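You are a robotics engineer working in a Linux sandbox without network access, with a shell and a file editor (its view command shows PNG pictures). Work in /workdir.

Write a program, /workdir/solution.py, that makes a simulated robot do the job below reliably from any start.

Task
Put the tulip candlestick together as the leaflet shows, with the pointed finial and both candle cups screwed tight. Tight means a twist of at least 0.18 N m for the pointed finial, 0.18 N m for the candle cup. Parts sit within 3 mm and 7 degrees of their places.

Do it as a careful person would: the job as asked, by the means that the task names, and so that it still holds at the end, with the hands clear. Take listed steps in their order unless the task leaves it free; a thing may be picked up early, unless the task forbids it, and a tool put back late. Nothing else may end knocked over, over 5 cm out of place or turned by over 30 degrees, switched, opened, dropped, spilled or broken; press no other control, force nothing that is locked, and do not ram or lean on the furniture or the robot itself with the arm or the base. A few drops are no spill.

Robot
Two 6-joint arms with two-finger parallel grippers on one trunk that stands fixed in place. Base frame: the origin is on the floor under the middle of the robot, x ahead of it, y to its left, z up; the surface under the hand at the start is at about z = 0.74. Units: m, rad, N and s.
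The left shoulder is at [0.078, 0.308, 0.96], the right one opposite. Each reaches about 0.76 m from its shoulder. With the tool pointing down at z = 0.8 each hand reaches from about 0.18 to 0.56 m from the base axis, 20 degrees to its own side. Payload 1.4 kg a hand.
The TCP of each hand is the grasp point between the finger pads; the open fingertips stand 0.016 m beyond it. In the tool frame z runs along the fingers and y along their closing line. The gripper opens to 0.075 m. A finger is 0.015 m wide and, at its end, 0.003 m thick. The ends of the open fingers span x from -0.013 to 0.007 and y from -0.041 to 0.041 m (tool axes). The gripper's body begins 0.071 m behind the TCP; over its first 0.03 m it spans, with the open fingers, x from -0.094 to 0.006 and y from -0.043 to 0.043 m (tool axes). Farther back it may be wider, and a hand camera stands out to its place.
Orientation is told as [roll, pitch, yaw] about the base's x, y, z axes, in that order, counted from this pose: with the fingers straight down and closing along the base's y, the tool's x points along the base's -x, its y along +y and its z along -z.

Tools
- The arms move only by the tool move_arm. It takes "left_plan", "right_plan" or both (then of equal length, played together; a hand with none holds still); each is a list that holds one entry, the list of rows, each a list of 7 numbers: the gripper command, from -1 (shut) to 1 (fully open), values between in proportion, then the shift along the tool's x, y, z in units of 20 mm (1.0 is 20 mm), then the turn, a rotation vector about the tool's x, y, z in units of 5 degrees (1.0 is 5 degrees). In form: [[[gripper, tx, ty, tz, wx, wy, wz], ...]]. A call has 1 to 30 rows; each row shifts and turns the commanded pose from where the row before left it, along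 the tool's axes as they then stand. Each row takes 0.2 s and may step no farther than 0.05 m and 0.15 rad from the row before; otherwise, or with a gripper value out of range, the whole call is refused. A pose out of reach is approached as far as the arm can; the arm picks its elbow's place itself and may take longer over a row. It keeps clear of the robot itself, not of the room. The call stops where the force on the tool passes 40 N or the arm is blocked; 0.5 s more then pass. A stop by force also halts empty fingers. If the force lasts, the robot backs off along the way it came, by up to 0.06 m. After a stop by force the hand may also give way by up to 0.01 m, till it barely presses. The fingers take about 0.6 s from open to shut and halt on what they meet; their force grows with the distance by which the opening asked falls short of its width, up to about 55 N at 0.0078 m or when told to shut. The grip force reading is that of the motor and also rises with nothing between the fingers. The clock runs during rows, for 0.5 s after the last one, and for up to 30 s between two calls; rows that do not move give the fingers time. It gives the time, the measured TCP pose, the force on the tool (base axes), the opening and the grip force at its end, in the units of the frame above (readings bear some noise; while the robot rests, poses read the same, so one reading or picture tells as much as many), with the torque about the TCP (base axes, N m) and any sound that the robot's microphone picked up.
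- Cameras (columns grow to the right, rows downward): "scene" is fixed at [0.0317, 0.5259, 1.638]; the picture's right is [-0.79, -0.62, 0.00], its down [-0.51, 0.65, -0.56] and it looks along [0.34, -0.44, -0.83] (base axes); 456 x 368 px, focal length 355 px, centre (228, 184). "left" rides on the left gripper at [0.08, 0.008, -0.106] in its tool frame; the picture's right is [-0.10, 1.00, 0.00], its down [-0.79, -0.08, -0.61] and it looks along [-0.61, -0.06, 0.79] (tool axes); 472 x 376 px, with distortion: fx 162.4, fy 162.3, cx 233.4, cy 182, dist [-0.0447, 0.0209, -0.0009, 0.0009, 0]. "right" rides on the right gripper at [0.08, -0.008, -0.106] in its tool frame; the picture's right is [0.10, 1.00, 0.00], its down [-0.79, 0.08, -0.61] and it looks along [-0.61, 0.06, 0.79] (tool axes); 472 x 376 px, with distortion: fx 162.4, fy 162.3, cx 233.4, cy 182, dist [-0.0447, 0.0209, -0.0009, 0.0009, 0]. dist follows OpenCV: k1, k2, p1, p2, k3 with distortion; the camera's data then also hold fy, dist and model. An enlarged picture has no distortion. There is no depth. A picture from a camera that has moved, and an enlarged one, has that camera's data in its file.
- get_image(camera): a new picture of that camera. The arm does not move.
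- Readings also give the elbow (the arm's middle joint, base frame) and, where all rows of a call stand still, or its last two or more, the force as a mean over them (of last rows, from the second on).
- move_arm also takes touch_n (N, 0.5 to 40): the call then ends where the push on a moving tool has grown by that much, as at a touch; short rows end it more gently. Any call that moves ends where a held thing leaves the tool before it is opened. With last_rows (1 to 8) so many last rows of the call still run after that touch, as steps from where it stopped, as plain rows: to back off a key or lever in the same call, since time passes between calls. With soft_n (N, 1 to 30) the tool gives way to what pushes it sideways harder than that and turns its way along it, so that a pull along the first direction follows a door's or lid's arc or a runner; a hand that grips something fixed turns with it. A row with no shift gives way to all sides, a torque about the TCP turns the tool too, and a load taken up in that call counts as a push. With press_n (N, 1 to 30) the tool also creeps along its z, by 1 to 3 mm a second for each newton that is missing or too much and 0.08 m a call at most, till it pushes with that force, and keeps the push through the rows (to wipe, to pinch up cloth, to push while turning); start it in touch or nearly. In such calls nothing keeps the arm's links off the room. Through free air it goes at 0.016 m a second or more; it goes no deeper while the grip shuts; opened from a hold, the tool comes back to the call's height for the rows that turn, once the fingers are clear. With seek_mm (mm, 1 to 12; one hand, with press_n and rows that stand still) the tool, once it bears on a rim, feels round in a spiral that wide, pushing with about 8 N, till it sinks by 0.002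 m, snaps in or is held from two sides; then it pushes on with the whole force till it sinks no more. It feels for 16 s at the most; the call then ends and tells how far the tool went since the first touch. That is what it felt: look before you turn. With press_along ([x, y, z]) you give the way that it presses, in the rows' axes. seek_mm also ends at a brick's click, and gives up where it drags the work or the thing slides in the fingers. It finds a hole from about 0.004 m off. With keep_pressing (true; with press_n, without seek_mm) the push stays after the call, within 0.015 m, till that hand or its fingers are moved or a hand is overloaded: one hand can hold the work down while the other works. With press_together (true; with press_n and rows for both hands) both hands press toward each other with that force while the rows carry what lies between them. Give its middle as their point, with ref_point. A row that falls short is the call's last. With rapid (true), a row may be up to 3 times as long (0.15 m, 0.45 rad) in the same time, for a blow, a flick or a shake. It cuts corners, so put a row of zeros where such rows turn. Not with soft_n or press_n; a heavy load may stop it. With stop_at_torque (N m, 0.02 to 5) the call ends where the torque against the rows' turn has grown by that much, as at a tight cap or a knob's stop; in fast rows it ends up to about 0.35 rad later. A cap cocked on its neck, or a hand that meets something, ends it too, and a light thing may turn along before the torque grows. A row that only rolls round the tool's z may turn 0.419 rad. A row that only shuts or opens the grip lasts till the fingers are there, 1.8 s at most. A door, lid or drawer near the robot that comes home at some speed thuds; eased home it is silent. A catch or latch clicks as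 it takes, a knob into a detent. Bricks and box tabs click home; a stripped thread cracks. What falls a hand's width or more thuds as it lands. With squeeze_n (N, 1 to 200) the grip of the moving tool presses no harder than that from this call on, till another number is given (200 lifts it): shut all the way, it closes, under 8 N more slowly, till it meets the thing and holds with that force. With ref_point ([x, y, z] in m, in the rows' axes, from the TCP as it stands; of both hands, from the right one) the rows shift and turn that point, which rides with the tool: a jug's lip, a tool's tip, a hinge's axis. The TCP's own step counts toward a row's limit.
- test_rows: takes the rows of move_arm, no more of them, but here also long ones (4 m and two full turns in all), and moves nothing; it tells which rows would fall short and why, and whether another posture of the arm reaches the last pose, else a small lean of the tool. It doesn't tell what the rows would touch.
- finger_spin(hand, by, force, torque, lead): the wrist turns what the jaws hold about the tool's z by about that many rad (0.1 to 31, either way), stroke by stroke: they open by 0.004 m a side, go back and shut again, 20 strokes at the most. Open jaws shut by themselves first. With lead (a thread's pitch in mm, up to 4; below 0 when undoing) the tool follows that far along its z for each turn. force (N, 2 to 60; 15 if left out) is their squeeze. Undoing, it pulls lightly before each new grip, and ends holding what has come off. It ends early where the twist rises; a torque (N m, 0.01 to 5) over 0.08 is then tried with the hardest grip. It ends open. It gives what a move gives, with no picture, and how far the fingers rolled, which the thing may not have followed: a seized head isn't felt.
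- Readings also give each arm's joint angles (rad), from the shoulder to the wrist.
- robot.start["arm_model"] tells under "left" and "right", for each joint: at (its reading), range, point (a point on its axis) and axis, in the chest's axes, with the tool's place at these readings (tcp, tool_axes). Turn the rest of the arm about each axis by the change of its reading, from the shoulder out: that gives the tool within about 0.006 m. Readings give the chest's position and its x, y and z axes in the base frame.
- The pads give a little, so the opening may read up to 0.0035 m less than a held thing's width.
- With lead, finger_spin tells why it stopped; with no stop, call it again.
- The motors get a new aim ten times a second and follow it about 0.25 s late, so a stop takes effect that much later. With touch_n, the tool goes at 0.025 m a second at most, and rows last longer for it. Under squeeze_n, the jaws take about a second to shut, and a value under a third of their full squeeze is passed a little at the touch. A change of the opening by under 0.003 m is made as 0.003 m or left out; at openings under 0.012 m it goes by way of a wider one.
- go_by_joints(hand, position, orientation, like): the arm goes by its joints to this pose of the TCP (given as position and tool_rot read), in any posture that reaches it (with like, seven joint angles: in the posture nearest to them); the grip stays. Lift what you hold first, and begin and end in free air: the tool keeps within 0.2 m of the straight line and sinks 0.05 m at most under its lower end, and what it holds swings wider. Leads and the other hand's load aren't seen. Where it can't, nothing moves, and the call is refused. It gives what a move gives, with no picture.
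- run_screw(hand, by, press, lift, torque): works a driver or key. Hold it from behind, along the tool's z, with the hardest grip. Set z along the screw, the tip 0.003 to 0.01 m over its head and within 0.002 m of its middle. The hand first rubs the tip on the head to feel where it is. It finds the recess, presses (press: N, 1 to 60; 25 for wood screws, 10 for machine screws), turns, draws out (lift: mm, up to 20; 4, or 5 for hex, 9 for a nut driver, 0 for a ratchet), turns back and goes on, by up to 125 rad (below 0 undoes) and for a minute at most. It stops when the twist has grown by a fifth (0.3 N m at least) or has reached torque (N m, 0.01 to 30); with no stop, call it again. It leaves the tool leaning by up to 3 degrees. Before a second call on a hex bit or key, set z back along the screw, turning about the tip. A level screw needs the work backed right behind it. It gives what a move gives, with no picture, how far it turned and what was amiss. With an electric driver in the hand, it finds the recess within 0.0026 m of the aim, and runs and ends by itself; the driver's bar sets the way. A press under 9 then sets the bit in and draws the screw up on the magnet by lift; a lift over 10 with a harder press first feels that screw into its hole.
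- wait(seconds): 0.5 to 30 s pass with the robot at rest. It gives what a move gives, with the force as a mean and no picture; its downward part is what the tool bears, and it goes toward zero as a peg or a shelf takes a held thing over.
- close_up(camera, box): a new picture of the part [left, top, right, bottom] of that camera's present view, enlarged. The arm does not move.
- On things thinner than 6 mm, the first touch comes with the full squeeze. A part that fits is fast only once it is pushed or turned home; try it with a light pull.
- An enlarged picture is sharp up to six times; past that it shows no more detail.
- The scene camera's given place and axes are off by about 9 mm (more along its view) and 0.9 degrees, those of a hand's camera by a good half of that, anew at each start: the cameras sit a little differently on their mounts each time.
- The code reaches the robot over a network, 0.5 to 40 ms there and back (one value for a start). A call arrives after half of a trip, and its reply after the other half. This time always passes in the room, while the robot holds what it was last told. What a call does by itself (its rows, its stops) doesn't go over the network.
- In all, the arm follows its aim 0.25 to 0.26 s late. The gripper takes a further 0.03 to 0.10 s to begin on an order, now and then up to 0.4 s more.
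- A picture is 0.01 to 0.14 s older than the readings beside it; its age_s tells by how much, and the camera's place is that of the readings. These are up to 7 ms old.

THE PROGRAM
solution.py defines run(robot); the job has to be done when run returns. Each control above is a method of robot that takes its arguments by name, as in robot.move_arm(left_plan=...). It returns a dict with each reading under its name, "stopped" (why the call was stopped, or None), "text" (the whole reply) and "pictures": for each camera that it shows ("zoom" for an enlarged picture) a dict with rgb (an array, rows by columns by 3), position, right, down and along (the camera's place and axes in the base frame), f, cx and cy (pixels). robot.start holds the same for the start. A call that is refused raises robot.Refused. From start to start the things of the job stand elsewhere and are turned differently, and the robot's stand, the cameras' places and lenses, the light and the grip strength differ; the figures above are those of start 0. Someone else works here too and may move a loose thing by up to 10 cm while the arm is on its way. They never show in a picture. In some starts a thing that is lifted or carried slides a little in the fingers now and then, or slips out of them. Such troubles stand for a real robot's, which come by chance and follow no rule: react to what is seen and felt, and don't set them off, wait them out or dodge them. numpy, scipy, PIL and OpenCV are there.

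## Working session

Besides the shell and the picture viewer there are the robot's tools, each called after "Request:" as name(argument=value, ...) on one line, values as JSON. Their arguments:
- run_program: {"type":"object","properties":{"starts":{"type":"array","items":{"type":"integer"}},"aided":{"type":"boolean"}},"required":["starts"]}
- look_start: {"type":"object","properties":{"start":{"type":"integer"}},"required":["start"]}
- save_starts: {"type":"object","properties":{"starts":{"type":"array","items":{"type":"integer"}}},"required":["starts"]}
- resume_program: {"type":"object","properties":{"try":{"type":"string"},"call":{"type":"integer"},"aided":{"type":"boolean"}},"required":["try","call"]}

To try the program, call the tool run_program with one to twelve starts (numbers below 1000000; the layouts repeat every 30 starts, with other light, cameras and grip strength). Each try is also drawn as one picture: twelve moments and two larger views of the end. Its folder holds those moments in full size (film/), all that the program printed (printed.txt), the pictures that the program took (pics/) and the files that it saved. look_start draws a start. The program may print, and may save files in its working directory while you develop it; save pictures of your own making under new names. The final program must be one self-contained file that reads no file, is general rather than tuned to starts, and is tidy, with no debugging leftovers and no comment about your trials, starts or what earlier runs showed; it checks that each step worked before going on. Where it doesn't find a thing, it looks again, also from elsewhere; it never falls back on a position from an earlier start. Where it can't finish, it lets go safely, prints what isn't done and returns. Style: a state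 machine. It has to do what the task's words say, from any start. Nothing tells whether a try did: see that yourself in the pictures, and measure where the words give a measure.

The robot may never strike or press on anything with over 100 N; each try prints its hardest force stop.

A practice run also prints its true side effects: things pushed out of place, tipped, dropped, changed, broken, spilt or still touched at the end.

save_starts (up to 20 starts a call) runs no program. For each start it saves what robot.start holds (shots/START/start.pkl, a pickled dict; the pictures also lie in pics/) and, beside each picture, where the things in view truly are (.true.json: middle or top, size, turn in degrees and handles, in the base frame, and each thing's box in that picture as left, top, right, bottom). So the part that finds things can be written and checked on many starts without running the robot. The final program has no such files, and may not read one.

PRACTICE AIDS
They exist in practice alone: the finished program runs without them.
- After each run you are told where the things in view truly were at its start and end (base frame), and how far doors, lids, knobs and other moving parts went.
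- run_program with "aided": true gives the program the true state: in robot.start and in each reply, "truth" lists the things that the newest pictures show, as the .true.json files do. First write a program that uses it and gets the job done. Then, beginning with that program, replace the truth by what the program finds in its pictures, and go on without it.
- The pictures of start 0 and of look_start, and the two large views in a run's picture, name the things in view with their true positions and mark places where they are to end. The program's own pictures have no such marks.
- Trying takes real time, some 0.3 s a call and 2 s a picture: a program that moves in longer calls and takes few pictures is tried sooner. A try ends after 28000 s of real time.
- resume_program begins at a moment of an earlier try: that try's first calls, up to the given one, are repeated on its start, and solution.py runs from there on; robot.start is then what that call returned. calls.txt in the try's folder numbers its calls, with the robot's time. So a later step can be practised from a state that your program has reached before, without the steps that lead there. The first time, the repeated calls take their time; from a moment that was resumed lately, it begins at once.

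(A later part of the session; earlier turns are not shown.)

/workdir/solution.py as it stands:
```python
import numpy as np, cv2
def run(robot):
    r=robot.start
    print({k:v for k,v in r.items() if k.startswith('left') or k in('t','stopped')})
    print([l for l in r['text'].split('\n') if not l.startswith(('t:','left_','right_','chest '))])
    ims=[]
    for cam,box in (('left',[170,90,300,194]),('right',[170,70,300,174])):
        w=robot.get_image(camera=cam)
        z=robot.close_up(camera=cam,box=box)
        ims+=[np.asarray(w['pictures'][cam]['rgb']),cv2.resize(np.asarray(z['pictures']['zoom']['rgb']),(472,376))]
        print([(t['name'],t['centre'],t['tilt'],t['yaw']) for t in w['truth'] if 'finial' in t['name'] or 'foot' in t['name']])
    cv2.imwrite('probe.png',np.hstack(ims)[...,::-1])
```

Request:
resume_program(try="046_start1057", call=458, aided=true)

```text
start 1057: the program ran to its end; ended at 388 s after 4 calls; force stops 0; side effects: laleh finial is still touched; picture: runs/048_start1057/film.png
truly, at the start (base frame, m): candlestick foot middle [0.539, 0.062, 0.8], turned -116.0 degrees; red glass ball middle [0.326, 0.445, 0.767], turned -86.0 degrees; brass collar middle [0.332, 0.366, 0.758], turned -86.0 degrees; candlestick arm middle [0.454, 0.277, 0.764], turned 4.0 degrees; drip dish middle [0.516, 0.459, 0.754], turned -86.0 degrees; short candle middle [0.418, -0.2, 0.778], turned -93.0 degrees; tulip shade middle [0.523, -0.206, 0.792], turned -93.0 degrees; drip dish middle [0.552, 0.378, 0.754], turned -86.0 degrees; short candle middle [0.412, -0.311, 0.778], turned -93.0 degrees; tulip shade middle [0.516, -0.318, 0.792], turned -93.0 degrees; pointed finial middle [0.417, 0.372, 0.768], turned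 -86.0 degrees; candle cup middle [0.328, -0.195, 0.766], turned -93.0 degrees; candle cup middle [0.322, -0.306, 0.766], turned -93.0 degrees; right candlestick tray middle [0.435, -0.257, 0.747], turned -93.0 degrees; left candlestick tray middle [0.447, 0.365, 0.747], turned -86.0 degrees; yellow t-shirt middle [0.451, -0.559, 0.773], its own corners (two of the hem, then the upper outer ends) [[0.387, -0.554, 0.741], [0.425, -0.564, 0.741], [0.476, -0.652, 0.741], [0.401, -0.48, 0.741]], the middle of its top edge [0.548, -0.575, 0.741], 22% lying open
truly, at the end (base frame, m): candlestick foot middle [0.35, 0.02, 0.8], turned -100.0 degrees; red glass ball middle [0.35, 0.02, 0.789], turned -157.0 degrees; brass collar middle [0.351, 0.02, 0.822], turned -144.0 degrees; candlestick arm middle [0.35, 0.019, 0.852], turned -100.0 degrees; drip dish middle [0.516, 0.459, 0.754], turned -86.0 degrees; short candle middle [0.418, -0.2, 0.778], turned -93.0 degrees; tulip shade middle [0.523, -0.206, 0.792], turned -93.0 degrees; drip dish middle [0.552, 0.378, 0.754], turned -86.0 degrees; short candle middle [0.412, -0.311, 0.778], turned -93.0 degrees; tulip shade middle [0.516, -0.318, 0.792], turned -93.0 degrees; pointed finial middle [0.35, 0.02, 0.876], turned -142.0 degrees; candle cup middle [0.328, -0.195, 0.766], turned -93.0 degrees; candle cup middle [0.322, -0.306, 0.766], turned -93.0 degrees; right candlestick tray middle [0.435, -0.257, 0.747], turned -93.0 degrees; left candlestick tray middle [0.447, 0.365, 0.747], turned -86.0 degrees
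{'stopped': None, 't': 387.7, 'left_position': [0.3483, 0.0167, 0.8797], 'left_tool_rot': [0.01, -0.045, 0.963], 'left_wrist_force': [0.7, 0.0, 0.1], 'left_mean force': [-0.12, -0.17, -0.18], 'left_moment': [0.01, -0.03, -0.01], 'left_finger_gap': 0.029, 'left_grasp_force': 26.6, 'left_joint angles': [0.686, 0.55, 0.0, 1.513, 1.091, 1.614, 1.651], 'left_elbow': [0.182, 0.2001, 1.1851], "left joints allow a turn about the tool's z of": [3.84, -0.349]}
["left joints allow a turn about the tool's z of: [3.84, -0.349]"]
[('candlestick foot', [0.35, 0.02, 0.8], 0, -100.0), ('pointed finial', [0.35, 0.02, 0.876], 0, -142.0)]
[('candlestick foot', [0.35, 0.02, 0.8], 0, -100.0), ('pointed finial', [0.35, 0.02, 0.876], 0, -142.0)]
```

```bash
cd /workdir; cat runs/046_start1057/pics/490_zoom.json; echo; sed -n '/== screw finial/,/== step_done/p' runs/044_start1055/log.txt | cut -c1-170
```

```text
{"position": [0.2981, -0.0463, 0.9841], "right": [-0.7582, 0.6519, 0.0142], "down": [0.504, 0.5721, 0.6471], "along": [0.4137, 0.4978, -0.7623], "f": 520.2, "cx": 254.2, "cy": 209.7, "age_s": 0.045}
[463 372s] == screw finial real 737
[465 375s] watch right [-159.7 -305.   135.4] q [ 19. -39. 139.  43.  58. -28.]
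[473 387s]    creep True 2.5 -1.5 4.5 | 0.7 1.4 -1.2 | 0.7 0.5 -0.3 | 0.8 0.6 -0.4 | 0.9 0.5 0.6 | 0.5 0.5 -0.1
[477 387s]   meas [ 0.1 -0.1  6.1] lean0.4 sup 0.69/0.47 dp [-2.3  0.1 -1.7] w [-1.5  0.6  0.6] true[0. 0. 6.] tilt0 foot[338.  13.]y-97.0
[478 388s]    settle l [ 0.8  0.7 -1. ] 0.1
[480 394s]    roll 17 True 0.11 0.029
[485 401s]    settle l [ 0.2  1.5 -0.9] 0.4
[487 407s]    roll 17 True 0.05 0.029
[489 411s]    settle l [-1.2 -0.7  1.3] 0.6
[491 417s]    roll 17 True 0.06 0.029
[496 418s]   meas [-0.1 -0.5  4.6] lean0.3 sup 0.57/0.46 dp [ 0.6 -2.3  2. ] w [-0.4 -0.6  2.2] true[0. 0. 4.] tilt0 foot[338.  13.]y-97.0
[497 422s]    settle l [-0.6  0.2  1.3] 0.6
[499 428s]    roll 17 True 0.06 0.029
[501 431s]    settle l [-0.6 -0.2  1.1] 0.6
[503 437s]    roll 17 True 0.05 0.029
[505 440s]    settle l [-0.8  0.3 -0.4] 0.6
[507 446s]    roll 17 True 0.06 0.029
[512 447s]   meas [-0.2 -0.4  2.8] lean0.3 sup 0.53/0.46 dp [ 0.1 -0.2 -0.1] w [-0.4 -0.6  2.6] true[0. 0. 3.] tilt0 foot[338.  13.]y-97.0
[513 450s]    settle l [-0.4  0.5  0.4] 0.8
[515 456s]    roll 17 True 0.06 0.029
[517 459s]    settle l [-0.5  0.8 -0.1] 0.7
[519 465s]    roll 17 True 0.09 0.029
[521 469s]    settle l [-0.6  0.6  0.1] 0.6
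[523 475s]    roll 17 True 0.07 0.029
[528 476s]   meas [-0.2 -0.4  1.2] lean0.4 sup 0.48/0.46 dp [-0.1 -0.3 -0.2] w [-0.1 -0.2  2.2] true[0. 0. 1.] tilt0 foot[338.  13.]y-97.0
[529 479s]    settle l [-0.6  0.2  0.1] 0.7
[531 486s]    roll 23 True 0.07 0.029
[533 490s]    settle l [-1.1 -0.4 -0.7] 1.0
[535 496s] TEXT stopped in row 18 (left hand): the torque grew by the amount asked; the commanded pose is now the measured one
[535 496s]    roll 23 False -0.08 0.029
[540 497s]   meas [-0.2 -0.4  0.4] lean0.5 sup 0.59/0.49 dp [-0.2  0.6 -0.3] w [-0.1  0.7  2. ] true[ 0.  0. -0.] tilt0 foot[338.  13.]y-97.0
[542 500s]    settle l [ 0.4  0.6 -0. ] 0.9
[544 502s]    roll 1 True 0.13 0.0288
[545 502s]    roll 1 True 0.18 0.0288
[546 503s]    roll 1 True 0.33 0.0288
[547 504s]    roll 1 True 0.27 0.0288
[548 505s]    roll 1 True 0.31 0.0288
[549 505s]    roll 1 True 0.45 0.0286
[550 506s]    roll 1 True 0.39 0.0286
[552 508s] == step_done finial real 1058
```

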